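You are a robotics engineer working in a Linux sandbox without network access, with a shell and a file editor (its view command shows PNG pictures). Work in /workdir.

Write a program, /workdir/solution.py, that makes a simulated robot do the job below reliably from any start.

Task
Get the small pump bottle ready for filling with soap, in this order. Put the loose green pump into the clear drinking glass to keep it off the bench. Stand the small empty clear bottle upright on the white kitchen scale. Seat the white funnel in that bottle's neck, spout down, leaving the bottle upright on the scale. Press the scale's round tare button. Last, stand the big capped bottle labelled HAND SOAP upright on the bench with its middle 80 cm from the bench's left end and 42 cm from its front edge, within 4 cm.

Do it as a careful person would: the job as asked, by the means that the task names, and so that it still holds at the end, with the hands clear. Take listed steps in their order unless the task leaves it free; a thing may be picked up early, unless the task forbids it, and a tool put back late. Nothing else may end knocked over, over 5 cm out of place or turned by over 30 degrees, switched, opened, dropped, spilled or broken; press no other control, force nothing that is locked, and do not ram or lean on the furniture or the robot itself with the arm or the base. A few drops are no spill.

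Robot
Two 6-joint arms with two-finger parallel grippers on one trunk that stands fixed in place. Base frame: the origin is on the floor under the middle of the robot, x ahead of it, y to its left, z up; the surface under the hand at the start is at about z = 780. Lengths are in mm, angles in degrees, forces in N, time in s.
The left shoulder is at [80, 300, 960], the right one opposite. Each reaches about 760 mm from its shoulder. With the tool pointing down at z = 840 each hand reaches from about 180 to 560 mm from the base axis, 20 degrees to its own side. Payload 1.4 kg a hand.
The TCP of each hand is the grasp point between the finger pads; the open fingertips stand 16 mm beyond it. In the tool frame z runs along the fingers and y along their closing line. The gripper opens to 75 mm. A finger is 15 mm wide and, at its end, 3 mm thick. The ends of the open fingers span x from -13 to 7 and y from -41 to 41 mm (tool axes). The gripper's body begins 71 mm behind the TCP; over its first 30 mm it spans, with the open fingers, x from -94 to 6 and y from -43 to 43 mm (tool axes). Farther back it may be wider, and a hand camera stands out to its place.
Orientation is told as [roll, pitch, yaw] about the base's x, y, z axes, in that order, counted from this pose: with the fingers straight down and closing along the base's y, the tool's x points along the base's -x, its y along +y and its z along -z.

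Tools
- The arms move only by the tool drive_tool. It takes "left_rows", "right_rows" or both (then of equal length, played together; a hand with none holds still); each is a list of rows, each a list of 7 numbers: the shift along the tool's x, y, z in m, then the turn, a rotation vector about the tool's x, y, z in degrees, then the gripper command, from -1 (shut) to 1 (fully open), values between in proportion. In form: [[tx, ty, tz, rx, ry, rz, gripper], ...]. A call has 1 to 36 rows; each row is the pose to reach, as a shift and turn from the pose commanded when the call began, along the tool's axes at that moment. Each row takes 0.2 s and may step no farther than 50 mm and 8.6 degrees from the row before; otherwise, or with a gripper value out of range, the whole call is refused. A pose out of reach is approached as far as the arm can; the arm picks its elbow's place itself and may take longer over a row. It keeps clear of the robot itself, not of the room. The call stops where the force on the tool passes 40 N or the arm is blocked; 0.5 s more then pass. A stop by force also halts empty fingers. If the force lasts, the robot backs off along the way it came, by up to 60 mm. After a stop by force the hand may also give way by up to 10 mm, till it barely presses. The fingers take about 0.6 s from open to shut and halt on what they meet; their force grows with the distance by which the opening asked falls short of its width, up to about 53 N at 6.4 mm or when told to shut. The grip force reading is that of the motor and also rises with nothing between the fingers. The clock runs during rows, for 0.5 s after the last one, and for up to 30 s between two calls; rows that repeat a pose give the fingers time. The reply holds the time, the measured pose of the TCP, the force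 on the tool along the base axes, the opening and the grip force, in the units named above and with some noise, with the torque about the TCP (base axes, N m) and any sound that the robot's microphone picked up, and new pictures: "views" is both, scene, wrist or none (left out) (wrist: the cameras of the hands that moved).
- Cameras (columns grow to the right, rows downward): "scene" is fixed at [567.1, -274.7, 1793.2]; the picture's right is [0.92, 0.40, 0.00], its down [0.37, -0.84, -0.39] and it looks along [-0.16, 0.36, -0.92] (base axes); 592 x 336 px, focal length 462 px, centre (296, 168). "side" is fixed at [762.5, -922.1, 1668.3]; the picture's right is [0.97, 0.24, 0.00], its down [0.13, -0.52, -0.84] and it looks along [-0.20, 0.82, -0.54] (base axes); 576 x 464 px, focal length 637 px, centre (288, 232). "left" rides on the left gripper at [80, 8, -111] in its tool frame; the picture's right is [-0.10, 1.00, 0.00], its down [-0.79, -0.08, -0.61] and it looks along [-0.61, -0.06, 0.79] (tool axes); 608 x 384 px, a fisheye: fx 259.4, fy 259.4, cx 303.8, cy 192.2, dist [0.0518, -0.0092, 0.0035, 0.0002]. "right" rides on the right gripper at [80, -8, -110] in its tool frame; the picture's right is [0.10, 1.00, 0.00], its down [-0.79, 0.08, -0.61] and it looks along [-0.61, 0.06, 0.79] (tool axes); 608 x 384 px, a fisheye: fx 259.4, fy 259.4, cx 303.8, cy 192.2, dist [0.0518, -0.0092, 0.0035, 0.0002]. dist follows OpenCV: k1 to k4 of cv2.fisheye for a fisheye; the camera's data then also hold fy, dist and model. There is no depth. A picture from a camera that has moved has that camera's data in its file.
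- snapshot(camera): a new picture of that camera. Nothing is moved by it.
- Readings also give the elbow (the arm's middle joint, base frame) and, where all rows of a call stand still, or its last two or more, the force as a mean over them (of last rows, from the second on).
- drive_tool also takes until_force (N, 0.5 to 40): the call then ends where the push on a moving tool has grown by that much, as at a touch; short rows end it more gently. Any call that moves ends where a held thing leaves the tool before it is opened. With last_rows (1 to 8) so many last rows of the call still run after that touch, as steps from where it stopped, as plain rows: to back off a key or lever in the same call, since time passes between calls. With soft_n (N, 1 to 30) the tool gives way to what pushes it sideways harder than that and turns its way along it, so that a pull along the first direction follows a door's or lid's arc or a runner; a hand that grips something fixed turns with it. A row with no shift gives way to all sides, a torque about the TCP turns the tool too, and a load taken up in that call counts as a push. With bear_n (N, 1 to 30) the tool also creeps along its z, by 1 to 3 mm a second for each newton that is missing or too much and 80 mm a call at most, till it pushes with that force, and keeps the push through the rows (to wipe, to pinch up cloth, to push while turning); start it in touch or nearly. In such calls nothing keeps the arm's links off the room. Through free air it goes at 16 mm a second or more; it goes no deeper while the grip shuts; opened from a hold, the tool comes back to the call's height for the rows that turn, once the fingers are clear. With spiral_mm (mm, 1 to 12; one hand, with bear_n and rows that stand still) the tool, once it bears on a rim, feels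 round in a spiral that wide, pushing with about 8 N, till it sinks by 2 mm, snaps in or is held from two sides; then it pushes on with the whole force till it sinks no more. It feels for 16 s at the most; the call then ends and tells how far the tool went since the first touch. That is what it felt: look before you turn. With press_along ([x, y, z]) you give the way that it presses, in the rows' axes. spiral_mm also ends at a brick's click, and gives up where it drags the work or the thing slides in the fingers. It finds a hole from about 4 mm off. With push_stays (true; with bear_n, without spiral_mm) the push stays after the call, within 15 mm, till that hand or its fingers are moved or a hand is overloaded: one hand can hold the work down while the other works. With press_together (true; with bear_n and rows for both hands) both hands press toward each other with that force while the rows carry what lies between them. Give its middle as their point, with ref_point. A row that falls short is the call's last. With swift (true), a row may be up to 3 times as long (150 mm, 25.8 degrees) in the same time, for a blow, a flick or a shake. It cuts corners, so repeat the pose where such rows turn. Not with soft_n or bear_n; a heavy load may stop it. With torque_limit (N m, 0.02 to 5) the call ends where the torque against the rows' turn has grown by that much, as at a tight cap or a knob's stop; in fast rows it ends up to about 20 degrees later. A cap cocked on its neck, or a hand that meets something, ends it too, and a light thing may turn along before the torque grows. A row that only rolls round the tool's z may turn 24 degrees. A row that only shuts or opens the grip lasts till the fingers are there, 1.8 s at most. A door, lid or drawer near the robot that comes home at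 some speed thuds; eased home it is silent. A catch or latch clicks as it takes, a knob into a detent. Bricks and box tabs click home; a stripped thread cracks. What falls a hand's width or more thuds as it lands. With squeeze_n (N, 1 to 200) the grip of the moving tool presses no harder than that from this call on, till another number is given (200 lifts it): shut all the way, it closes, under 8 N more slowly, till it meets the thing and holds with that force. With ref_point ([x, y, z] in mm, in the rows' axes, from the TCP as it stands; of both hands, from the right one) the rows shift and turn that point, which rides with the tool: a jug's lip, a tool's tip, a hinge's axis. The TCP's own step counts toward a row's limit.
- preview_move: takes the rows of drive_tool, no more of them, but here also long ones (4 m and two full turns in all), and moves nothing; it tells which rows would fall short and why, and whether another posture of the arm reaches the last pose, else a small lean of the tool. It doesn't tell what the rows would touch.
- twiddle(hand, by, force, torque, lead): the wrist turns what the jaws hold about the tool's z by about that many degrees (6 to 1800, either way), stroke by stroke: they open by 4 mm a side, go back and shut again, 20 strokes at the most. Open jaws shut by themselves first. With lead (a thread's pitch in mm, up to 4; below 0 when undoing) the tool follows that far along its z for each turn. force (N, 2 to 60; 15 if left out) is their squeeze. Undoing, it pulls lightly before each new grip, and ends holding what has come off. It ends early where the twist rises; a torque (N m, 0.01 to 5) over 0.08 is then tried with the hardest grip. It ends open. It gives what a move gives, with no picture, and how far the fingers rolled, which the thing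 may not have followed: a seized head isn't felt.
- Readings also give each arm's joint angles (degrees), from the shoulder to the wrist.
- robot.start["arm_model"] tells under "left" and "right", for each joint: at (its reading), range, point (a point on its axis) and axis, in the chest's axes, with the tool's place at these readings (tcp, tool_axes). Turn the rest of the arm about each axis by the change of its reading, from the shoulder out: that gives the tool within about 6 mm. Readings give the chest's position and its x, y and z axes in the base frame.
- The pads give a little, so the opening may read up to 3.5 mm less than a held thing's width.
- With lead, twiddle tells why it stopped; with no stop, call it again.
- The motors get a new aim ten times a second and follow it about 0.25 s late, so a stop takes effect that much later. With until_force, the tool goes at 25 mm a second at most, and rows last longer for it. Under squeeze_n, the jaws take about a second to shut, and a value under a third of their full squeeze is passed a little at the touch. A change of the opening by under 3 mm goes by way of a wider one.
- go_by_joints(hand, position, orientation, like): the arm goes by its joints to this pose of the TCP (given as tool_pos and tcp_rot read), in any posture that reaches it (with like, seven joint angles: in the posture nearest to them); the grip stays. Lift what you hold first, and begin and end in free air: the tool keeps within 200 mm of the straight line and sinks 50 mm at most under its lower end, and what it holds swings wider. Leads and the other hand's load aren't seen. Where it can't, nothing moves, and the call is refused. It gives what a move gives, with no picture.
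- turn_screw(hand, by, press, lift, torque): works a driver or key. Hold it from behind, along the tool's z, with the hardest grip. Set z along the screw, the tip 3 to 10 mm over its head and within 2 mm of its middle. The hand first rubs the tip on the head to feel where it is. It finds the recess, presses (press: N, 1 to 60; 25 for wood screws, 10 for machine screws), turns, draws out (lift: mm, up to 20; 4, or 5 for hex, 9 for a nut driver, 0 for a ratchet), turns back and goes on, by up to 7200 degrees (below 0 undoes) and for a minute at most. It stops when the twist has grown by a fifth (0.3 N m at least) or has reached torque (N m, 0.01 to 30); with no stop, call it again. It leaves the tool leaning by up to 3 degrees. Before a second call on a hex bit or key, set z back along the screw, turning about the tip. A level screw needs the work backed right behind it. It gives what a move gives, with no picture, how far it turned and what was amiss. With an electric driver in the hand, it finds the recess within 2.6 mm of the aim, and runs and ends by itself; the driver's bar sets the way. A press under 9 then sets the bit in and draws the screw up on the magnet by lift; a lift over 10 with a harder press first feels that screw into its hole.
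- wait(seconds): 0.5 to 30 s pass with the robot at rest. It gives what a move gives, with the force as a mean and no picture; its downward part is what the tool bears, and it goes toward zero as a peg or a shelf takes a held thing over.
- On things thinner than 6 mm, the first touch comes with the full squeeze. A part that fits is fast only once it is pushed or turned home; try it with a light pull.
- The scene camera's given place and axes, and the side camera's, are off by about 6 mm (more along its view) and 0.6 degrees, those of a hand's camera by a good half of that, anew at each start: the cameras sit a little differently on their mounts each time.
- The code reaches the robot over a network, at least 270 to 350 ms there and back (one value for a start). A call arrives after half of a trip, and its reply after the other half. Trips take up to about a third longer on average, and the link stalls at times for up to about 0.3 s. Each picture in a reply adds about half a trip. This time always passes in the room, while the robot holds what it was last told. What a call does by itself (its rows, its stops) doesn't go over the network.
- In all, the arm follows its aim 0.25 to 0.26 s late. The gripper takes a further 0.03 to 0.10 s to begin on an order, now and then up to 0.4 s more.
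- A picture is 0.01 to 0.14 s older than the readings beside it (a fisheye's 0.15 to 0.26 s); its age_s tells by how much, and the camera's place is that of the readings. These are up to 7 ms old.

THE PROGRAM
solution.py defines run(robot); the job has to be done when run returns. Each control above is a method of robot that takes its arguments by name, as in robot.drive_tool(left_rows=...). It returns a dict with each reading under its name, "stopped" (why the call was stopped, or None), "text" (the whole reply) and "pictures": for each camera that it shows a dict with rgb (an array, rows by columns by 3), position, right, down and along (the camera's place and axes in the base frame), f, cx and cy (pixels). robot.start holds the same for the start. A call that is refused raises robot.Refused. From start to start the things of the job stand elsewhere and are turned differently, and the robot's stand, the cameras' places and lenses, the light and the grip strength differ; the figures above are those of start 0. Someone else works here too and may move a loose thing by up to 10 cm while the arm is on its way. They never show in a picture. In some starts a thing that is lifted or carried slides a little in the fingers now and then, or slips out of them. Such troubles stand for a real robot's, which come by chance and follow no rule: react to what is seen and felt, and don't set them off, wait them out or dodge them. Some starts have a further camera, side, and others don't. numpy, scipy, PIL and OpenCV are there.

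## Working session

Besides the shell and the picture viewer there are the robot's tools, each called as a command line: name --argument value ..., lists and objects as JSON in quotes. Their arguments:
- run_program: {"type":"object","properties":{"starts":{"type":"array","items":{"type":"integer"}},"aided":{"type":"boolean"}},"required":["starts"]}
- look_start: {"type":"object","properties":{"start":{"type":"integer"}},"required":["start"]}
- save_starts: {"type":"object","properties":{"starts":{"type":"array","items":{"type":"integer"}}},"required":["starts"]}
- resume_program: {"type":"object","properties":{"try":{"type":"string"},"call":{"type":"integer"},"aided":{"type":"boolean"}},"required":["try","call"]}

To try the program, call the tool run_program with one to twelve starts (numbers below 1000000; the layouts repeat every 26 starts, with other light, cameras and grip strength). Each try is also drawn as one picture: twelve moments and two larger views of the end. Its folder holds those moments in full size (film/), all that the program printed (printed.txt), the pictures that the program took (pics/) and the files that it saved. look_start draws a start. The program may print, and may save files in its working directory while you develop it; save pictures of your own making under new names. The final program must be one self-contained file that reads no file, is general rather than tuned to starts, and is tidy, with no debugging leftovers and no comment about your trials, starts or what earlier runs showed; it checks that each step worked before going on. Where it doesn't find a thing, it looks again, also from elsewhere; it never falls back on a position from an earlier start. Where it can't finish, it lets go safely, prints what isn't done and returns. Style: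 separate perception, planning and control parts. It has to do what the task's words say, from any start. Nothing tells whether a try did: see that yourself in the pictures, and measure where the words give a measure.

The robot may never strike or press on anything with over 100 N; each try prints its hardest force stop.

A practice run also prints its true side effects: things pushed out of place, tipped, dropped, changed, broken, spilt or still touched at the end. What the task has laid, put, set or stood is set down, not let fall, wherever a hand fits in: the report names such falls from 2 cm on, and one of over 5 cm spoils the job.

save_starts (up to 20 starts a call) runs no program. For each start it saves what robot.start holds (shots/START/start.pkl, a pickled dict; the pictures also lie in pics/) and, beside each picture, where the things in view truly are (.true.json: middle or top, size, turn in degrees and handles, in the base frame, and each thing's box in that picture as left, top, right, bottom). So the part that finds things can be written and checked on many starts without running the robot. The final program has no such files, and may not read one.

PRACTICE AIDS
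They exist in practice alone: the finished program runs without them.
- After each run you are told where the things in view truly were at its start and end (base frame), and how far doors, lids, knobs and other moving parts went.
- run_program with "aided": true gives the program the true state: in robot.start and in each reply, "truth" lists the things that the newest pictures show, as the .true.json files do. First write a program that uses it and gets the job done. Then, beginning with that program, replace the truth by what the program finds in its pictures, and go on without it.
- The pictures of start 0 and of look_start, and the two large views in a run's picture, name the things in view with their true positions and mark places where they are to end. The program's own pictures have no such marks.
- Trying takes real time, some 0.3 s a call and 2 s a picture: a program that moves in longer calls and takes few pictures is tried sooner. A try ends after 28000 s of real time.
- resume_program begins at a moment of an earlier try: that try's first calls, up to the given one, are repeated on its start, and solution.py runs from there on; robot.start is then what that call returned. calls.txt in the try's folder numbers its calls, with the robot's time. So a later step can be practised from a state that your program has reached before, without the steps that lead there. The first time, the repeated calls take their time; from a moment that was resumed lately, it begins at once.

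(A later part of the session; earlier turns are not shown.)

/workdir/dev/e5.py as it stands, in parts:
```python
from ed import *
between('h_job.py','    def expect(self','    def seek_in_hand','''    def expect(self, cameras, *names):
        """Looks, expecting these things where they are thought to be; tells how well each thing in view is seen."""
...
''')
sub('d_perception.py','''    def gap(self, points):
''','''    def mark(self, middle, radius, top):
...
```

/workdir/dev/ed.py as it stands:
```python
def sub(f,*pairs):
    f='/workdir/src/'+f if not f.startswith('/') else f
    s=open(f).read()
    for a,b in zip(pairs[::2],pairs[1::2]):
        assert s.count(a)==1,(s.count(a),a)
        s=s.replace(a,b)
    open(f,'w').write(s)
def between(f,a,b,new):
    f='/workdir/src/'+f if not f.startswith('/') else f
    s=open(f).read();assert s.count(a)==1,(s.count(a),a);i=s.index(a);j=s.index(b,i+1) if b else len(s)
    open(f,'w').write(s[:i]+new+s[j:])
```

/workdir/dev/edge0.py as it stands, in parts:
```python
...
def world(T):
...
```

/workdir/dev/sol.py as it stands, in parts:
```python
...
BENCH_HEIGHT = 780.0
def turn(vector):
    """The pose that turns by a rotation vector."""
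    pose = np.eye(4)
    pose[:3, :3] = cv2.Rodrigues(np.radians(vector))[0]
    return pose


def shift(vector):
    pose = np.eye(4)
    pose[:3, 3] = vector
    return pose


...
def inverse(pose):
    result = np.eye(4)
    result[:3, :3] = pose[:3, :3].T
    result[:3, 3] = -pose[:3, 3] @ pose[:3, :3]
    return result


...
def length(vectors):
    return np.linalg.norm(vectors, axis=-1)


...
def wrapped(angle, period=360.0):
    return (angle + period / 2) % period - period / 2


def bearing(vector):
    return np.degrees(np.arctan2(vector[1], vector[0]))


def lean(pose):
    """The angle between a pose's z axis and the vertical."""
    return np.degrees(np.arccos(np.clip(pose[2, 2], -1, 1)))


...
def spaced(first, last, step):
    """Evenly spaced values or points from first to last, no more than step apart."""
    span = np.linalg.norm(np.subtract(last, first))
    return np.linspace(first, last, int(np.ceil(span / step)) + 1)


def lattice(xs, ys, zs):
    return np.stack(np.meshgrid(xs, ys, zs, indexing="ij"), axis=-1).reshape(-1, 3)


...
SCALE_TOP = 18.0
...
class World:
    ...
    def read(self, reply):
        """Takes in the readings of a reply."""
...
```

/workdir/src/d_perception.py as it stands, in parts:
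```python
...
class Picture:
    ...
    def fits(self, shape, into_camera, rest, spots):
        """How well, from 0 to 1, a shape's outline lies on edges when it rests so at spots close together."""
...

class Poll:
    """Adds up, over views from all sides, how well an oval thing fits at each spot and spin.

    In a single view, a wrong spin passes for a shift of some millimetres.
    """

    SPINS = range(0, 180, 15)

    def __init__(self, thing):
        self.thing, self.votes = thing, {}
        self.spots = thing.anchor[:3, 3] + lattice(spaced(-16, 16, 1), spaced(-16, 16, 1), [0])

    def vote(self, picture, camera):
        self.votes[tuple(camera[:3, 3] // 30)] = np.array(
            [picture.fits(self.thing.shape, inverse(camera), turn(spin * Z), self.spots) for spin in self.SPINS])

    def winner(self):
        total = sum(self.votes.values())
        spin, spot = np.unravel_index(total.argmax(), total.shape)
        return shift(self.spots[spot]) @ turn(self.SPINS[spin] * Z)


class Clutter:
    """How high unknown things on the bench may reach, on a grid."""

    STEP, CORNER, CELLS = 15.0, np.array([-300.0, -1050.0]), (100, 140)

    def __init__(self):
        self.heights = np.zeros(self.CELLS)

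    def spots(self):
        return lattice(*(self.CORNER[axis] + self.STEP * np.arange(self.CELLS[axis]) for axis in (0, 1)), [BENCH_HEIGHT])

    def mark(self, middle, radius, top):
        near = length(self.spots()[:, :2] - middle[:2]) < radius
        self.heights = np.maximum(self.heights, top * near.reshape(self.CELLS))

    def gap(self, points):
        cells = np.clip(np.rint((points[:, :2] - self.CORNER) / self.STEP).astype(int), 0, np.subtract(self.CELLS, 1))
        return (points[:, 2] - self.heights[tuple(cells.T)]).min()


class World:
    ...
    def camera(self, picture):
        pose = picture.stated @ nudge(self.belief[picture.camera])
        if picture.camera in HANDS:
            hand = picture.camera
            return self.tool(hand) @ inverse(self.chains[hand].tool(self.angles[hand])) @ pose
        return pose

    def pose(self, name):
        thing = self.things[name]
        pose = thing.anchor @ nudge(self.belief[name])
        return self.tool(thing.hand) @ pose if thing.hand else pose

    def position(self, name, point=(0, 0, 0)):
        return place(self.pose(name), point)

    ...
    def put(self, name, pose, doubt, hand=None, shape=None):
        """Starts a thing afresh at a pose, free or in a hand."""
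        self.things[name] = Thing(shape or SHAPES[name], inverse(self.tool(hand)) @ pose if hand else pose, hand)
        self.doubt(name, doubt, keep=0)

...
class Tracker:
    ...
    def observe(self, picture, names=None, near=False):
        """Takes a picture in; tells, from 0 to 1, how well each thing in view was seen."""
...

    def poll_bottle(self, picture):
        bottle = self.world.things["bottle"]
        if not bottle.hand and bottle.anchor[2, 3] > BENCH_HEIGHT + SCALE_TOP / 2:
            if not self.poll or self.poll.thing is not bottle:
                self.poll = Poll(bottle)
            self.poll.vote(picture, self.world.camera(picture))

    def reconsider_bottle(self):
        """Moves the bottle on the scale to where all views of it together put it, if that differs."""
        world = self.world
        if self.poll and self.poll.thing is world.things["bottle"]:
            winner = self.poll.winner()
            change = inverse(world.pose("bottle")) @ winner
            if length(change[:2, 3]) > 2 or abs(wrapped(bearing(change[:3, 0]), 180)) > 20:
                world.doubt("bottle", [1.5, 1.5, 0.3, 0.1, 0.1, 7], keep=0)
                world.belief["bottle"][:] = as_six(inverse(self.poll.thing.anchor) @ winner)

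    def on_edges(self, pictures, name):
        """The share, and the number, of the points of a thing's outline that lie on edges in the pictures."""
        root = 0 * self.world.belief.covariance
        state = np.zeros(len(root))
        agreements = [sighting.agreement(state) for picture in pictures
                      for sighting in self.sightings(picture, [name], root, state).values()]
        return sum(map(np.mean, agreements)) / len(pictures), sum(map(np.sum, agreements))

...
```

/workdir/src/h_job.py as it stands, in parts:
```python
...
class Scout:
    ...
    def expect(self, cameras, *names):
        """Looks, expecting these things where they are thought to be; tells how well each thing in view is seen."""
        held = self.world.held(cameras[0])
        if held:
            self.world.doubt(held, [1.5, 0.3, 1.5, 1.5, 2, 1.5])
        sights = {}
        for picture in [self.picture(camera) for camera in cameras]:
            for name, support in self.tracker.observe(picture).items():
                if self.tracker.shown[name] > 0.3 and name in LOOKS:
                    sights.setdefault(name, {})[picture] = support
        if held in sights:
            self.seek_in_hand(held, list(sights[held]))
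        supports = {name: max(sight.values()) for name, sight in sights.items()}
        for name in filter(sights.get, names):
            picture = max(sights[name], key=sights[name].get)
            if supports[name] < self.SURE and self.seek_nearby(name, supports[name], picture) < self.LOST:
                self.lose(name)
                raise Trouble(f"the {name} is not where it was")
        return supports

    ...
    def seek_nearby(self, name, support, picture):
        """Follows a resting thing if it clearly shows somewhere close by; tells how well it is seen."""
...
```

```bash
cd /workdir/dev; export OMP_NUM_THREADS=1; cat t55.py; ./tr 031_start79 84 104 170; ./tr 031_start85 84 104 170
```

```text
from show import *
np.set_printoptions(suppress=True,precision=1,linewidth=200)
for d in sorted(glob.glob('/workdir/runs/'+sys.argv[1]+'*')):
    log,looks,_=pickle.load(open(d+'/log.pkl','rb'));seq={}
    for i,c,cam,P,sup,op,tools in looks:
        if 'funnel' in P and 'bottle' in P and log[i][0]=='snapshot' and log[i-1][0]=='snapshot' and c!='scene':
            o=P['funnel'][:3,3]-place(P['bottle'],128*Z)
            hand=OTHER[c];out=bearing(tools[hand][:3,2])
            if length(o[:2])<15 and -20<o[2]<14: seq[i]=place(turn(-out*Z),o)
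    print(d[-11:],*seq.values())
 84 true small funnel [756, -225, 816] -> [757, -225, 842]
 84 move right t 193.8 [ 757.2 -215.4 874.9] err [1.4 0.7 2.6] F [-7.4 0.4 -2.6] w 62.8
 85 look right [-0. -0.4 -0.2] soa0.68 fun0.90 grip [ 61.3 0.5 30. 6.4 -114.2 -3.9]
 85 SEEK_IN_HAND funnel
 85 look right [0. 0. 0.] fun0.90 grip [ 61.4 0.4 30.1 5.7 -113.9 -3.6]
 85 look right [0. 0. 0.] fun0.90 grip [ 61.4 0.4 30.1 4.3 -113.7 -2.8]
 85 LOWER right
 86 true small funnel [757, -225, 842] -> [562, 54, 984]
 86 move right t 202.5 [ 562.5 59.6 1017.2] err [-1. 2.3 2.5] F [ 1.6 -0.1 1.3] w 62.8
 87 look right [ 0.2 -1.4 0.3] fro0.83 fun0.77 bot0.80 end0.86 grip [ 62.3 5.1 29.4 8.4 -114.3 -0. ]
 87 SEEK_IN_HAND funnel
 87 look right [-0. -0. 0.] fun0.79 grip [ 62.2 5.3 29.2 8.6 -115.6 0.2]
 87 look right [-0. -0. 0.] fun0.79 grip [ 62.1 5.2 28.9 8.8 -116.5 0.2]
 87 SECOND_CAMERA right
 88 move left t 208.6 [ 395.8 140.1 1087.5] err [0.5 0.6 1.7] F [-1.5 2.1 -2.3] w 74.9
 90 look right [-0.1 -0.1 0.1] fro0.81 fun0.80 bot0.82 end0.88 grip [ 62.3 5.4 29.5 8.6 -115. 0.3]
 90 look left [-0.4 -1.4 -0.1] fro0.48 sca0.89 soa0.66 pum0.69 fun0.63 gla0.84 bot0.54
 90 SEEK_IN_HAND funnel
 90 look right [ 0. 0. -0.] fun0.80 grip [ 62.3 5.4 29.6 8.3 -114.9 0.4]
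 90 look left [ 0. -0.1 0. ] fun0.64
 90 look left [ 0. -0. -0.] fun0.62
 90 look right [ 0. 0.2 -0.1] fun0.79 grip [ 62.4 5.2 29.9 8.1 -114.5 0. ]
 90 look right [ 0. 0. -0.] fun0.80 grip [ 62.2 5.3 29.3 8.4 -116.2 0.4]
 90 look left [ 0. -0. 0.] fun0.62
 90 look left [ 0. -0. -0.] fun0.61
 90 look right [ 0. 0.3 -0.2] fun0.78 grip [ 62.4 5.1 29.8 8.5 -115.5 -0.3]
 90 SEEK_NEARBY bottle
 90 find bottle left 0.08[534. 66.] 0.08[556. 50.] 0.07[563. 76.] 0.06[647. -10.]
 90 try bottle 0.52 [568. 58. 862.] 0 -117
 90 try bottle 0.45 [533. 73. 862.] 0 -150
 90 try bottle 0.52 [562. 66. 862.] 0 -120
 90 POLL 4 [-0.2 -0.1 2. ] changed False
 92 look right [-0. -0. 0.] fro0.82 fun0.78 bot0.80 end0.86 grip [ 62.4 5.4 29.7 7.9 -113.8 0.5]
 92 look left [-0.1 -0. 0. ] fro0.52 sca0.90 soa0.59 pum0.69 fun0.59 gla0.86 bot0.52
 92 SEEK_IN_HAND funnel
 92 look right [ 0. 0. -0.] fun0.79 grip [ 62.3 5.4 29.3 8. -115.2 0.6]
 92 look left [ 0. -0. 0.] fun0.59
 92 look left [ 0. -0. -0.] fun0.58
 92 look right [ 0. 0.1 -0.1] fun0.78 grip [ 62.4 5.4 29.8 8.1 -114.4 0.3]
 92 look right [ 0. 0. -0.] fun0.80 grip [ 62.2 5.3 29.2 8.2 -116.1 0.5]
 92 look left [ 0. -0. 0.] fun0.58
 92 look left [ 0. -0. -0.] fun0.57
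 92 look right [ 0. 0.1 -0.1] fun0.78 grip [ 62.3 5.4 29.9 6.9 -114.9 1.2]
 92 SEEK_NEARBY bottle
 92 find bottle left 0.09[562. 54.] 0.07[616. 16.] 0.06[579. 70.] 0.06[644. -2.]
 92 try bottle 0.52 [570. 59. 862.] 0 -107
 92 try bottle 0.52 [577. 59. 862.] 0 -76
 92 try bottle 0.42 [597. 41. 862.] 0 -112
 92 REACH
 93 true small funnel [562, 54, 984] -> [566, 52, 982]
 93 move right t 216.0 [ 564.2 58.2 1015.9] err [ 0.4 -0. 0.4] F [6.3 2.4 1. ] w 62.8
 95 look right [ 0.1 -0.4 -0.5] fro0.84 fun0.78 bot0.78 end0.88 grip [ 61.9 5.4 30.2 7.8 -114.7 0.6]
 95 look left [-0.2 0. 0. ] fro0.48 sca0.91 soa0.67 pum0.69 fun0.59 gla0.88 bot0.50
 95 SEEK_IN_HAND funnel
 95 look right [ 0. 0. -0.] fun0.79 grip [ 61.7 5.3 29.9 7.7 -116.1 0.9]
 95 look left [ 0. -0. 0.] fun0.61
 95 look left [ 0. -0. 0.] fun0.63
 95 look right [ 0. 0.2 -0.2] fun0.77 grip [ 61.9 5.4 30.4 7.5 -114.9 0.8]
 95 look right [ 0. 0. -0.] fun0.80 grip [ 61.6 5.2 29.3 7.9 -118.1 0.9]
 95 look left [ 0. -0. 0.] fun0.59
 95 look left [ 0. -0. -0.] fun0.63
 95 look right [ 0. 0.2 -0.2] fun0.77 grip [ 61.9 5.4 30.3 7. -114.9 1.1]
 95 SEEK_NEARBY bottle
 95 find bottle left 0.09[567. 51.] 0.07[564. 75.] 0.07[646. -1.] 0.06[610. 15.]
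 95 try bottle 0.41 [575. 55. 862.] 0 -100
 95 try bottle 0.53 [560. 67. 862.] 0 -123
 95 try bottle 0.53 [575. 59. 862.] 0 -112
 95 REACH
 96 true small funnel [566, 52, 982] -> [565, 51, 972]
 96 move right t 220.6 [ 563.5 58.3 1005.2] err [-0.3 -0.1 1.9] F [5.2 2.1 0.7] w 62.8
 98 look right [ 0. -0.3 -0.1] fro0.84 fun0.78 bot0.76 end0.87 grip [ 61.9 5.4 29.7 7.6 -114.6 0.7]
 98 look left [-0.1 -0.1 -0. ] fro0.49 sca0.90 soa0.70 pum0.70 fun0.67 gla0.89 bot0.52
 98 SEEK_IN_HAND funnel
 98 look right [ 0. 0. -0.] fun0.79 grip [ 61.7 5.3 29.5 7.6 -116.1 0.9]
 98 look left [ 0. -0. 0.] fun0.67
 98 look left [ 0. -0. -0.] fun0.67
 98 look right [ 0. 0.2 -0.1] fun0.78 grip [ 61.8 5.5 30. 7.5 -114.9 0.9]
 98 look right [ 0. 0. -0.] fun0.81 grip [ 61.5 5.2 29. 7.8 -118. 1. ]
 98 look left [ 0. -0. 0.] fun0.65
 98 look left [-0. 0. 0.] fun0.51
 98 look right [ 0. 0.2 -0.1] fun0.48 grip [ 59.2 6. 38.9 10.6 -121.6 -0.4]
 98 SEEK_NEARBY bottle
 98 find bottle left 0.09[566. 53.] 0.07[575. 67.]
 98 try bottle 0.62 [571. 59. 862.] 0 -121
 98 try bottle 0.44 [567. 60. 862.] 0 -131
 98 REACH
 98 ENTER_NECK
 99 true small funnel [565, 51, 972] -> [565, 52, 952]
 99 move right t 225.7 [564.6 58.9 983.9] err [-0.4 -0.6 -1.3] F [-3.3 -2.2 -0.5] w 62.8
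101 look right [ 0. -0.2 -0.1] fro0.81 fun0.75 bot0.74 end0.36 grip [ 61.3 5.9 30.2 7.8 -115. 1.1]
101 look left [-0.1 0. -0. ] fro0.51 sca0.89 soa0.65 pum0.71 fun0.59 gla0.90 bot0.46
101 SEEK_IN_HAND funnel
101 look right [ 0. 0. -0.] fun0.75 grip [ 61.1 5.9 30.2 7.8 -116. 1.3]
101 look left [ 0. -0. 0.] fun0.59
101 look left [ 0. -0. -0.] fun0.58
101 look right [ 0. 0.1 -0.1] fun0.74 grip [ 61. 6. 30.7 7.7 -115.2 1.3]
101 look right [ 0. 0. -0.] fun0.76 grip [ 60.7 5.6 29.7 8.2 -118.6 1.1]
101 look left [ 0. -0. 0.] fun0.59
101 look left [-0. 0. 0.] fun0.52
101 look right [-0. 0.1 -0.1] fun0.49 grip [ 57.2 5.1 41.9 16.2 -123.9 -5. ]
101 REACH
102 true small funnel [565, 52, 952] -> [567, 52, 930]
102 move right t 230.9 [565.6 59.3 962.5] err [1.8 0.8 1.6] F [3.5 2.3 1. ] w 62.8
104 look right [-0.9 1.6 0.1] fro0.78 sca0.85 fun0.83 bot0.76 end0.67 grip [ 61.7 5.5 30.2 7.6 -114.8 0.9]
104 look left [-0.1 -0. -0. ] fro0.51 sca0.89 soa0.67 pum0.72 fun0.55 gla0.90 bot0.28
104 SEEK_IN_HAND funnel
104 look right [ 0. 0. -0.] fun0.83 grip [ 61.7 5.5 30.1 7.7 -115.4 1. ]
104 look left [ 0. -0. -0.] fun0.54
104 look left [ 0. -0. 0.] fun0.56
104 look right [ 0. -0. 0.] fun0.83 grip [ 61.6 5.5 30.2 7.7 -115.3 0.9]
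104 look right [ 0. 0. -0.] fun0.83 grip [ 61.7 5.5 30. 7.8 -115.6 1. ]
104 look left [ 0. -0. -0.] fun0.54
104 look left [-0. 0. 0.] fun0.54
104 look right [ 0. 0.1 -0.1] fun0.63 grip [ 59.7 5.9 35.7 6.5 -119.8 2.2]
104 LET_GO right
 84 true small funnel [662, -267, 839] -> [551, 137, 984]
 85 true small funnel [551, 137, 984] -> [551, 137, 979]
 85 move right t 201.7 [ 546.6 137.6 1014.5] err [-0.4 0.2 -1. ] F [6.4 5.1 2. ] w 63.3
 86 look right [-0.5 -0. -0.5] soa0.54 fun0.83 end0.97 bot0.80 grip [ 59.2 -0.6 36.9 1.7 -120.5 -2.2]
 86 SEEK_IN_HAND funnel
 86 look right [-0. 0. 0.] fun0.86 grip [ 59.1 -0.7 36.7 1.1 -121.2 -2.4]
 86 look right [ 0. 0. -0.] fun0.87 grip [ 59.1 -0.7 36.5 0.1 -121.7 -1.7]
 86 SECOND_CAMERA right
 87 move left t 207.4 [ 355.3 199.7 1047.8] err [-0.7 -3.1 -0.2] F [ 0.7 2.4 -0.3] w 75.0
 89 look right [ 0.1 0.1 -0. ] soa0.53 fun0.86 end0.97 bot0.82 grip [ 59.2 -0.7 36.9 1.2 -120.9 -2.3]
 89 look left [-0. -0.4 -0.1] sca0.81 soa0.54 pum0.67 fun0.68 gla0.83 bot0.48
 89 SEEK_IN_HAND funnel
 89 look right [ 0. 0. -0.] fun0.87 grip [ 59.1 -0.7 36.8 0.8 -121.3 -2.3]
 89 look left [ 0. -0.1 -0. ] fun0.70
 89 look left [ 0. -0. -0.] fun0.72
 89 look right [ 0.1 0.1 -0.1] fun0.86 grip [ 58.9 -0.6 37.2 1.3 -121.5 -2.4]
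 89 look right [-0. -0. 0.] fun0.87 grip [ 59.1 -0.7 36.7 0. -121.5 -1.8]
 89 look left [ 0. -0.1 -0. ] fun0.68
 89 look left [ 0. -0. -0.] fun0.74
 89 look right [ 0.1 0.1 -0.1] fun0.86 grip [ 58.9 -0.6 37.2 0.7 -121.6 -2.1]
 89 SEEK_NEARBY bottle
 89 find bottle left 0.18[576. 126.] 0.12[592. 116.] 0.11[550. 118.] 0.10[696. 94.]
 89 try bottle 0.60 [572. 127. 862.] 0 140
 89 try bottle 0.71 [550. 133. 862.] 0 77
 89 look left [ 0. -0.1 0. ] bot0.73
 89 try bottle 0.53 [591. 120. 862.] 0 60
 89 POLL 3 [ 1.4 0.6 -84.7] changed False
 91 look right [ 0.1 -0.1 -0.1] soa0.56 fun0.86 end0.97 bot0.86 grip [ 59.1 -0.5 36.8 0.9 -121.1 -2.2]
 91 look left [ 0. -0.1 0.1] sca0.82 soa0.53 pum0.68 fun0.67 gla0.82 bot0.62
 91 SEEK_IN_HAND funnel
 91 look right [ 0. 0. -0.] fun0.86 grip [ 59. -0.5 36.7 0.5 -121.4 -2.1]
 91 look left [ 0. -0. -0.] fun0.67
 91 look left [ 0. -0. -0.] fun0.72
 91 look right [ 0.1 0.1 -0. ] fun0.84 grip [ 58.7 -0.4 37.2 1.3 -121.6 -2.4]
 91 look right [-0. -0. 0.] fun0.86 grip [ 59. -0.5 36.6 1. -121.5 -2.3]
 91 look left [ 0. -0. -0.] fun0.67
 91 look left [ 0. -0. -0.] fun0.75
 91 look right [ 0.1 0.1 -0.1] fun0.84 grip [ 58.7 -0.4 37.2 1.1 -121.8 -2.2]
 91 REACH
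 91 REACH
 92 true small funnel [550, 138, 980] -> [549, 138, 973]
 92 move right t 214.4 [ 548. 136.8 1006.8] err [-0.5 2.2 3. ] F [-5.3 -3.4 -1.1] w 63.3
 93 true small funnel [549, 138, 973] -> [550, 136, 967]
 93 move right t 216.0 [ 549.1 134.8 1001.8] err [ 0.6 0.3 -1.9] F [-5.1 -1.5 -2.1] w 63.3
 95 look right [-2.1 2.4 -0.2] soa0.62 fun0.88 end0.97 bot0.67 grip [ 59.2 -1.3 37.1 0.2 -121.1 -2.4]
 95 look left [-0. -0.1 -0. ] sca0.84 soa0.53 pum0.67 fun0.70 gla0.85 bot0.60
 95 SEEK_IN_HAND funnel
 95 look right [-0. -0. 0.] fun0.88 grip [ 59.3 -1.3 37.1 -0.1 -120.9 -2. ]
 95 look left [-0. -0. -0.1] fun0.71
 95 look left [-0. 0. -0.] fun0.74
 95 look right [ 0. -0. 0.1] fun0.88 grip [ 58.9 -1.2 37.1 -0.7 -121.8 -1.5]
 95 look right [ 0. 0. -0.] fun0.88 grip [ 59.3 -1.3 37.2 -0.1 -120.8 -2. ]
 95 look left [-0. -0. -0.1] fun0.70
 95 look left [-0. 0. 0.] fun0.74
 95 look right [0. 0. 0.1] fun0.87 grip [ 58.8 -1.2 37.2 0.8 -122. -2.3]
 96 true small funnel [550, 136, 967] -> [551, 134, 970]
 96 move right t 220.1 [ 548.2 134.8 1004.8] err [-0.6 0.1 0.9] F [-2.2 -0.7 -1.2] w 63.1
 98 look right [-0. 0.1 -0.2] soa0.64 fun0.89 end0.96 bot0.76 grip [ 59. -1.2 37. -0. -121.3 -2. ]
 98 look left [-0.1 -0. -0. ] sca0.82 soa0.52 pum0.63 fun0.70 gla0.84 bot0.61
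 98 SEEK_IN_HAND funnel
 98 look right [-0. -0. 0.] fun0.89 grip [ 59. -1.2 37.1 0.6 -121.2 -2.3]
 98 look left [-0. -0. -0.1] fun0.71
 98 look left [ 0. -0. -0.] fun0.73
 98 look right [0. 0. 0.] fun0.88 grip [ 58.6 -1.1 37.2 0.9 -122. -2.3]
 98 look right [-0. -0. 0.] fun0.89 grip [ 59. -1.2 37.1 0.2 -121.1 -2.1]
 98 look left [-0. -0. -0.1] fun0.69
 98 look left [-0. 0. -0.] fun0.73
 98 look right [0. 0. 0.] fun0.88 grip [ 58.6 -1.1 37.2 0.9 -122. -2.3]
 98 REACH
 98 ENTER_NECK
 99 true small funnel [551, 134, 970] -> [553, 134, 954]
 99 move right t 224.7 [550.5 135.6 987.2] err [ 0.9 -0.3 1.7] F [-3. -3. 1.1] w 63.1
101 look right [ 0.2 -0.1 0.6] soa0.59 fun0.80 end0.97 bot0.58 grip [ 58.9 -1.5 37. 0.4 -121.5 -2.6]
101 look left [-0.1 -0. 0. ] sca0.88 soa0.53 pum0.63 fun0.63 gla0.84 bot0.61
101 SEEK_IN_HAND funnel
101 look right [-0. -0. 0.] fun0.81 grip [ 59.1 -1.4 37.2 0.4 -120.5 -2.5]
101 look left [-0. -0. -0.] fun0.63
101 look left [-0. 0. 0.] fun0.67
101 look right [ 0. -0. 0.1] fun0.82 grip [ 58.4 -1.4 37.3 0.1 -122. -2.2]
101 look right [-0. -0. 0.] fun0.82 grip [ 59.3 -1.4 37.3 -0.3 -119.7 -2.1]
101 look left [-0. -0. -0.] fun0.63
101 look left [0. 0. 0.] fun0.42
101 look right [-0.1 -0.2 0.2] fun0.45 grip [ 69.1 -5.1 26.3 -8.9 -108.9 -2.2]
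101 REACH
102 true small funnel [553, 134, 954] -> [553, 134, 930]
102 move right t 230.0 [549.9 135.3 965. ] err [1.1 0.9 3.4] F [5.9 5.9 2. ] w 63.1
104 look right [-0.3 0.2 -0.6] soa0.62 fun0.83 end0.98 bot0.34 grip [ 59.2 -1.6 37.1 0.5 -121. -2.5]
104 look left [-0.1 -0.1 0.1] sca0.86 soa0.53 pum0.67 fun0.48 gla0.81 bot0.57
104 SEEK_IN_HAND funnel
104 look right [-0. -0. 0.] fun0.84 grip [ 59.3 -1.6 37.2 0.2 -120.6 -2.2]
104 look left [0. 0. 0.] fun0.46
104 look left [ 0. -0. -0.] fun0.60
104 look right [ 0.1 0.3 -0.3] fun0.75 grip [ 58.5 -1.3 38.1 1.7 -122.4 -2.7]
104 look right [-0. -0. 0.] fun0.83 grip [ 59.4 -1.6 37.4 0.2 -120.1 -2.3]
104 look left [0. 0. 0.] fun0.47
104 look left [0. 0. 0.] fun0.44
104 look right [0. 0. 0.] fun0.29 grip [ 73.3 -6.5 32.9 -3.6 -109. -5.9]
104 SEEK_NEARBY bottle
104 find bottle left 0.14[555. 134.] 0.09[560. 105.] 0.09[578. 142.] 0.07[684. 117.]
104 try bottle 0.77 [552. 135. 862.] 0 110
104 look left [ 0.1 -0. 0. ] bot0.79
104 try bottle 0.73 [568. 131. 862.] 0 -131
104 LET_GO right
```

```bash
cd /workdir/dev; export OMP_NUM_THREADS=1; python - <<'E'
from ed import *
between('d_perception.py','class Poll:','class Clutter:','''class Poll:
    """Adds up, over views from all sides, how well a standing oval thing fits at each spot and spin.

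    In a single view, a wrong spin passes for a shift of some millimetres.
    """

    SPINS, REACH = range(0, 180, 15), 16

    def __init__(self, shape, centre):
        steps = spaced(-self.REACH, self.REACH, 1)
        self.shape, self.centre, self.spots, self.votes = shape, centre, centre + lattice(steps, steps, [0]), {}

    def vote(self, picture, camera):
        """Takes in a picture, in place of any earlier one from the same viewpoint."""
        self.votes[tuple(camera[:3, 3] // 30)] = np.array(
            [picture.fits(self.shape, inverse(camera), turn(spin * Z), self.spots) for spin in self.SPINS])

    def winner(self):
        total = sum(self.votes.values())
        spin, spot = np.unravel_index(total.argmax(), total.shape)
        return shift(self.spots[spot]) @ turn(self.SPINS[spin] * Z)


''')
between('d_perception.py','    def poll_bottle(self','    def on_edges(','''    def poll_bottle(self, picture):
        """Collects the views of the bottle for as long as it stands at one place on the scale."""
        bottle, foot = self.world.things["bottle"], self.world.position("bottle")
        if bottle.hand or lean(bottle.anchor) > 20 or foot[2] < BENCH_HEIGHT + SCALE_TOP / 2:
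            self.poll = None
            return
        if not self.poll or length(foot - self.poll.centre) > Poll.REACH - 2:
            self.poll = Poll(bottle.shape, foot)
        self.poll.vote(picture, self.world.camera(picture))

    def reconsider_bottle(self):
        """Moves the bottle on the scale to where all views of it together put it, if that differs."""
        if self.poll:
            winner = self.poll.winner()
            change = inverse(self.world.pose("bottle")) @ winner
            if length(change[:2, 3]) > 2 or abs(wrapped(bearing(change[:3, 0]), 180)) > 20:
                self.world.put("bottle", winner, [1.5, 1.5, 0.3, 0.1, 0.1, 7])

''')
sub('h_job.py','''        sights = {}
        for picture in [self.picture(camera) for camera in cameras]:
            for name, support in self.tracker.observe(picture).items():
''','''        sights, glimpses = {}, {}
        for picture in [self.picture(camera) for camera in cameras]:
            for name, support in self.tracker.observe(picture).items():
                glimpses[name] = max(support, glimpses.get(name, 0))
''','''            if supports[name] < self.SURE and self.seek_nearby(''','''            doubtful = glimpses[name] < self.SURE or supports[name] < self.LOST
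            if doubtful and self.seek_nearby(''')
E
python build.py hook.py; ./trs 031_start81 74 128 | cut -c1-150 | grep -v "look\|find" | head -70; ./tr 031_start39 62 76 150
```

```text
 74 true small funnel [581, -218, 816] -> [668, -280, 799]
 74 move right t 179.9 [ 504.6 -228.8 873.9] err [ 0.2 -0.1 0.4] F [-3.6 -1. 1.5] w 74.5
 75 SEEK_NEARBY funnel
 75 LOSE funnel
 75 TROUBLE the funnel is not where it was
 76 move right t 184.1 [ 503.8 -228.2 1048.8] err [-0.6 0.6 0.5] F [ 0.5 -0.5 -1.9] w 74.5
 77 move right t 188.9 [ 78.2 -508.6 1042.6] err [-0.8 1.3 5.4] F [-0.2 0. -0.4] w 74.5
 78 LOCATE funnel
 78 INSPECT funnel
 79 move right t 195.6 [ 543. -283.3 990.6] err [0.6 1.2 0.8] F [-6.1 0.6 -2.5] w 74.5
 81 move right t 201.8 [ 77.9 -509.9 1039.6] err [-0.8 1.2 2. ] F [-1.6 0.2 -0.9] w 74.5
 81 BRING funnel
 81 plan grasp funnel None
 81 PICK funnel
 81 APPROACH funnel
 82 move right t 208.2 [ 592.7 -217.1 915.8] err [-2. 0.5 0.3] F [-4.9 -1.3 0.1] w 74.5
 84 move right t 211.4 [ 613.4 -231. 879.4] err [2. 0.4 2.1] F [0.4 0.2 0.7] w 74.5
 86 move right t 214.5 [ 625.4 -245.5 841.8] err [ 0.1 0.2 -1.5] F [-2.8 -0.7 0.4] w 74.5
 88 move right t 217.5 [ 638.5 -255.1 813.1] err [ 0.6 1.6 -0. ] F [-7.4 -1. -0.4] w 74.5
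 89 move right t 219.1 [ 636.6 -256.7 808.1] err [-1.3 -0. -4.8] F [ 7.3 1.7 -0.9] w 74.5
 90 move right t 220.8 [ 638.1 -256.9 816. ] err [ 0.3 -0.2 3.2] F [-7.2 -1.7 0.5] w 74.5
 91 move right t 222.5 [ 636.4 -257.3 810.9] err [-1.5 -0.6 -1.9] F [2.2 0.6 1.6] w 74.5
 92 move right t 224.2 [ 637.8 -256.8 814. ] err [-0.1 -0.1 1.1] F [-0.9 0.7 1.3] w 74.5
 94 grip (0, 12) w 64.3 8.6
 95 PUT_DOWN funnel right
 96 true small funnel [668, -281, 799] -> [668, -281, 823]
 96 move right t 229.7 [ 638.2 -256.6 837.8] err [ 0.8 -0. -0.2] F [-2.7 -0.5 0.4] w 64.3
 98 true small funnel [668, -281, 823] -> [454, -307, 819]
 98 move right t 235.1 [ 448. -266.7 834. ] err [-2.6 -0.9 1. ] F [ 0.4 -0.5 -1.2] w 64.3
100 true small funnel [454, -307, 819] -> [456, -306, 799]
100 move right t 238.9 [ 450.6 -265.8 813.3] err [-0. 0.6 3.6] F [-0.4 0.2 4.3] w 64.3
101 LET_GO right
102 grip (75,) w 75.1 0.0
104 move right t 245.1 [ 449.2 -227.7 877.5] err [0.3 0.2 0.9] F [ 0. -0.3 -1.7] w 75.1
106 move right t 250.4 [ 80.1 -509.8 1038.1] err [1.2 1.3 0.3] F [ 2.7 -2.5 4.5] w 75.1
107 BRING funnel
107 plan grasp funnel ('right', 0.5, 'tilt', 10)
107 PICK funnel
107 APPROACH funnel
108 move right t 258.6 [ 449.8 -297.6 932.7] err [0.4 1.1 0.3] F [-5. -0.6 -1. ] w 75.1
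110 move right t 261.8 [ 447.9 -291.7 887.6] err [-0.6 -0.2 0.2] F [-0.8 -0.3 0.8] w 75.1
112 move right t 264.8 [ 447.4 -283.5 848.6] err [-0.3 1.2 -0.1] F [-0.2 -0.8 1.4] w 75.1
114 move right t 267.7 [ 447.9 -280.9 815.4] err [ 0.5 -1.5 0.9] F [-0.3 -0.3 1.5] w 75.1
115 move right t 269.4 [ 447.8 -279.9 815.2] err [ 0.5 -0.5 0.8] F [ 0.2 -0.8 2. ] w 75.1
117 grip (0, 12) w 63.9 15.2
118 PUT_DOWN funnel right
119 true small funnel [455, -307, 799] -> [455, -307, 822]
119 move right t 275.2 [ 445.6 -279.5 836. ] err [-0.2 -0.3 0.1] F [-0.3 -0.4 -2. ] w 63.9
121 true small funnel [455, -307, 822] -> [531, 104, 1015]
122 true small funnel [531, 104, 1015] -> [547, 186, 982]
122 move right t 287.4 [ 544.2 186.4 1013.1] err [ 0.2 -0.7 -0.6] F [-2.3 -1.8 0.4] w 63.9
123 SECOND_CAMERA right
124 move left t 293.0 [ 371.2 225.8 1084.3] err [ 1.9 -1.5 1. ] F [-1.3 0.9 -2.5] w 74.8
126 POLL 7 [-0.2 -0.1 -6.3] changed False
 62 true clear bottle [546, 130, 863] -> [542, 131, 862]
 62 grip (75,) w 74.9 0.0
 63 look left [ 0.8 -0.1 -0.1] sca0.77 soa0.51 fun0.74 bot0.53
 64 move left t 148.2 [503.2 152.7 928.3] err [-0.4 -0.3 -1. ] F [ 5. -2.3 -0.2] w 74.9
 65 look left [-0.2 -0.1 -0.4] sca0.88 soa0.59 fun0.71 bot0.51
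 65 REVIEW
 66 move left t 154.8 [ 89.6 517.5 1042.7] err [ 1.7 -0.1 1.1] F [1.5 1.3 1.9] w 74.9
 67 look scene 0 fro0.89 sca0.93 soa0.63 pum0.71 fun0.86 gla0.99 bot0.20
 67 LOSE bottle
 67 look scene 0 fro0.89 sca0.93 soa0.63 pum0.72 fun0.86 gla0.99
 67 LOCATE bottle
 67 find bottle scene 0.39[537. 146.] 0.35[545. 119.] 0.17[558. 131.] 0.11[548. 96.]
 67 find bottle scene 0.17[543. 59.] 0.17[588. 49.] 0.17[540. 223.] 0.16[428. 140.]
 67 INSPECT bottle
 67 VIEW
 68 move left t 161.9 [ 490.2 158.8 1014.1] err [-1.3 -1.6 0. ] F [-3.6 1.2 -2.4] w 74.9
 69 look left [0.2 1.6 0.3] sca0.91 soa0.70 pum0.64 fun0.74 gla0.90
 69 try bottle 0.50 [538. 144. 862.] 0 -159
 69 try bottle 0.48 [542. 142. 862.] 0 166
 69 try bottle 0.49 [545. 139. 862.] 0 -126
 69 look left [0. 0. 0.] bot0.51
 69 VIEW
 70 move left t 166.2 [473. 106.5 997.4] err [-1.5 0.7 -5.9] F [0.1 1.7 0.2] w 74.9
 71 look left [0.6 1.6 0.5] sca0.94 soa0.56 end0.90 bot0.18
 71 INSPECT bottle
 71 VIEW
 72 move left t 168.7 [ 482.6 104.1 1003.7] err [0.1 0.3 0.3] F [-2.9 1.1 -2.7] w 74.9
 73 look left [-0.8 -1.7 -0.4] sca0.96 soa0.59 fun0.80 end0.86
 73 try bottle 0.66 [540. 140. 862.] 0 17
 73 try bottle 0.67 [542. 139. 862.] 0 13
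 73 try bottle 0.53 [541. 137. 862.] 0 -141
 73 try bottle 0.53 [545. 140. 862.] 0 -93
 73 look left [-0.1 0.1 -0.1] bot0.65
 73 look scene 0 fro0.89 sca0.93 soa0.64 pum0.73 fun0.86 gla0.99 bot0.67
 74 move left t 175.4 [ 86.9 518.9 1042.5] err [0.6 0. 0.2] F [1.4 0.9 2.9] w 74.9
 74 BRING funnel
 74 plan grasp funnel ('right', 1.3, 'tilt', 60)
 74 PICK funnel
 74 APPROACH funnel
 75 move right t 180.7 [ 565.9 -251.4 908.9] err [-0. 0.8 0.7] F [-3.7 -0.8 1. ] w 74.7
 76 look right [ 0.3 -1.4 0.6] sca0.91 soa0.58 fun0.75
```

```bash
cd /workdir/src; awk 'length>120{print FILENAME":"FNR": "$0}' *.py; cd ../dev; cat build.py; python -m pyflakes sol.py 2>&1 | head; python - <<'E'
import re,ast
s=open('sol.py').read();t=ast.parse(s)
names=set()
for n in ast.walk(t):
    if isinstance(n,(ast.FunctionDef,ast.ClassDef)): names.add(n.name)
    if isinstance(n,ast.Name) and isinstance(n.ctx,ast.Store): names.add(n.id)
    if isinstance(n,ast.Attribute) and isinstance(n.ctx,ast.Store): names.add(n.attr)
    if isinstance(n,ast.arg): names.add(n.arg)
print([n for n in names if len(re.findall(r'\b'+n+r'\b',s))<2])
print([n.name for n in ast.walk(t) if isinstance(n,(ast.FunctionDef,ast.ClassDef)) and not ast.get_docstring(n) and n.end_lineno-n.lineno>5])
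E
```

```text
d_perception.py:49:         return self.centre + points[..., :2] * (self.focal * angle * np.polyval(self.bend, angle**2) / across)[..., None]
d_perception.py:81:             return np.maximum(self.response(LIGHT_LINE, pixels, normals), 0) + 0.7 * self.response(ANY_EDGE, pixels, normals)
d_perception.py:195:         return lattice(*(self.CORNER[axis] + self.STEP * np.arange(self.CELLS[axis]) for axis in (0, 1)), [BENCH_HEIGHT])
d_perception.py:483:                 strokes = outline.points[:, None] + outline.along[:, None] * np.array([[-1], [1]]) * (3 if thing.shape.solids else 8)
d_perception.py:511:                 keep = keep[~world.things[other].shape.hides(place(into @ pose, outline.points[keep]), place(into, eye))]
f_planning.py:226:                     for extra in range(-180, 180, 15 if tilt > 25 else 30 if tilt else 360) if tilt < 45 or abs(extra) < 80]
f_planning.py:329:             return [self.in_glass(heading, 37) @ turn(spin * Z) for heading in range(0, 360, 20) for spin in range(0, 360, 60)]
f_planning.py:339:                 rests = [(3 - abs(slant) / 10, self.in_glass(straight_on + extra, slant)) for slant in range(-30, 31, 10)]
f_planning.py:385:                           shift(button) @ pointing(self.straight_on(hand, button) + extra, tilt) @ shift(-FINGER_CORNER))
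h_job.py:103:         middle = np.mean([world.position(name) for name in ("scale", "scale", "pump", "front") if name in world.things], axis=0)
h_job.py:125:         self.last_seen_in.update({name: self.overview for name, support in self.usual_support.items() if support > 0.35})
import glob,sys
def source(extra=()):
    return '\n\n'.join(open(f).read() for f in sorted(glob.glob('/workdir/src/*.py'))+list(extra))
if __name__=='__main__':
    open('/workdir/dev/sol.py','w').write(source())
    if len(sys.argv)>1:
        open('/workdir/solution.py','w').write(source([] if sys.argv[1]=='final' else ['/workdir/dev/'+f for f in sys.argv[1:]]))
python3.13: No module named pyflakes
['__getitem__']
['Shape', 'rectangle', '__init__', '__init__', '__init__', '__init__', 'sightings', '__init__', 'best', 'refine', 'pick', '__init__', 'attempt', 'run', 'cost']
```

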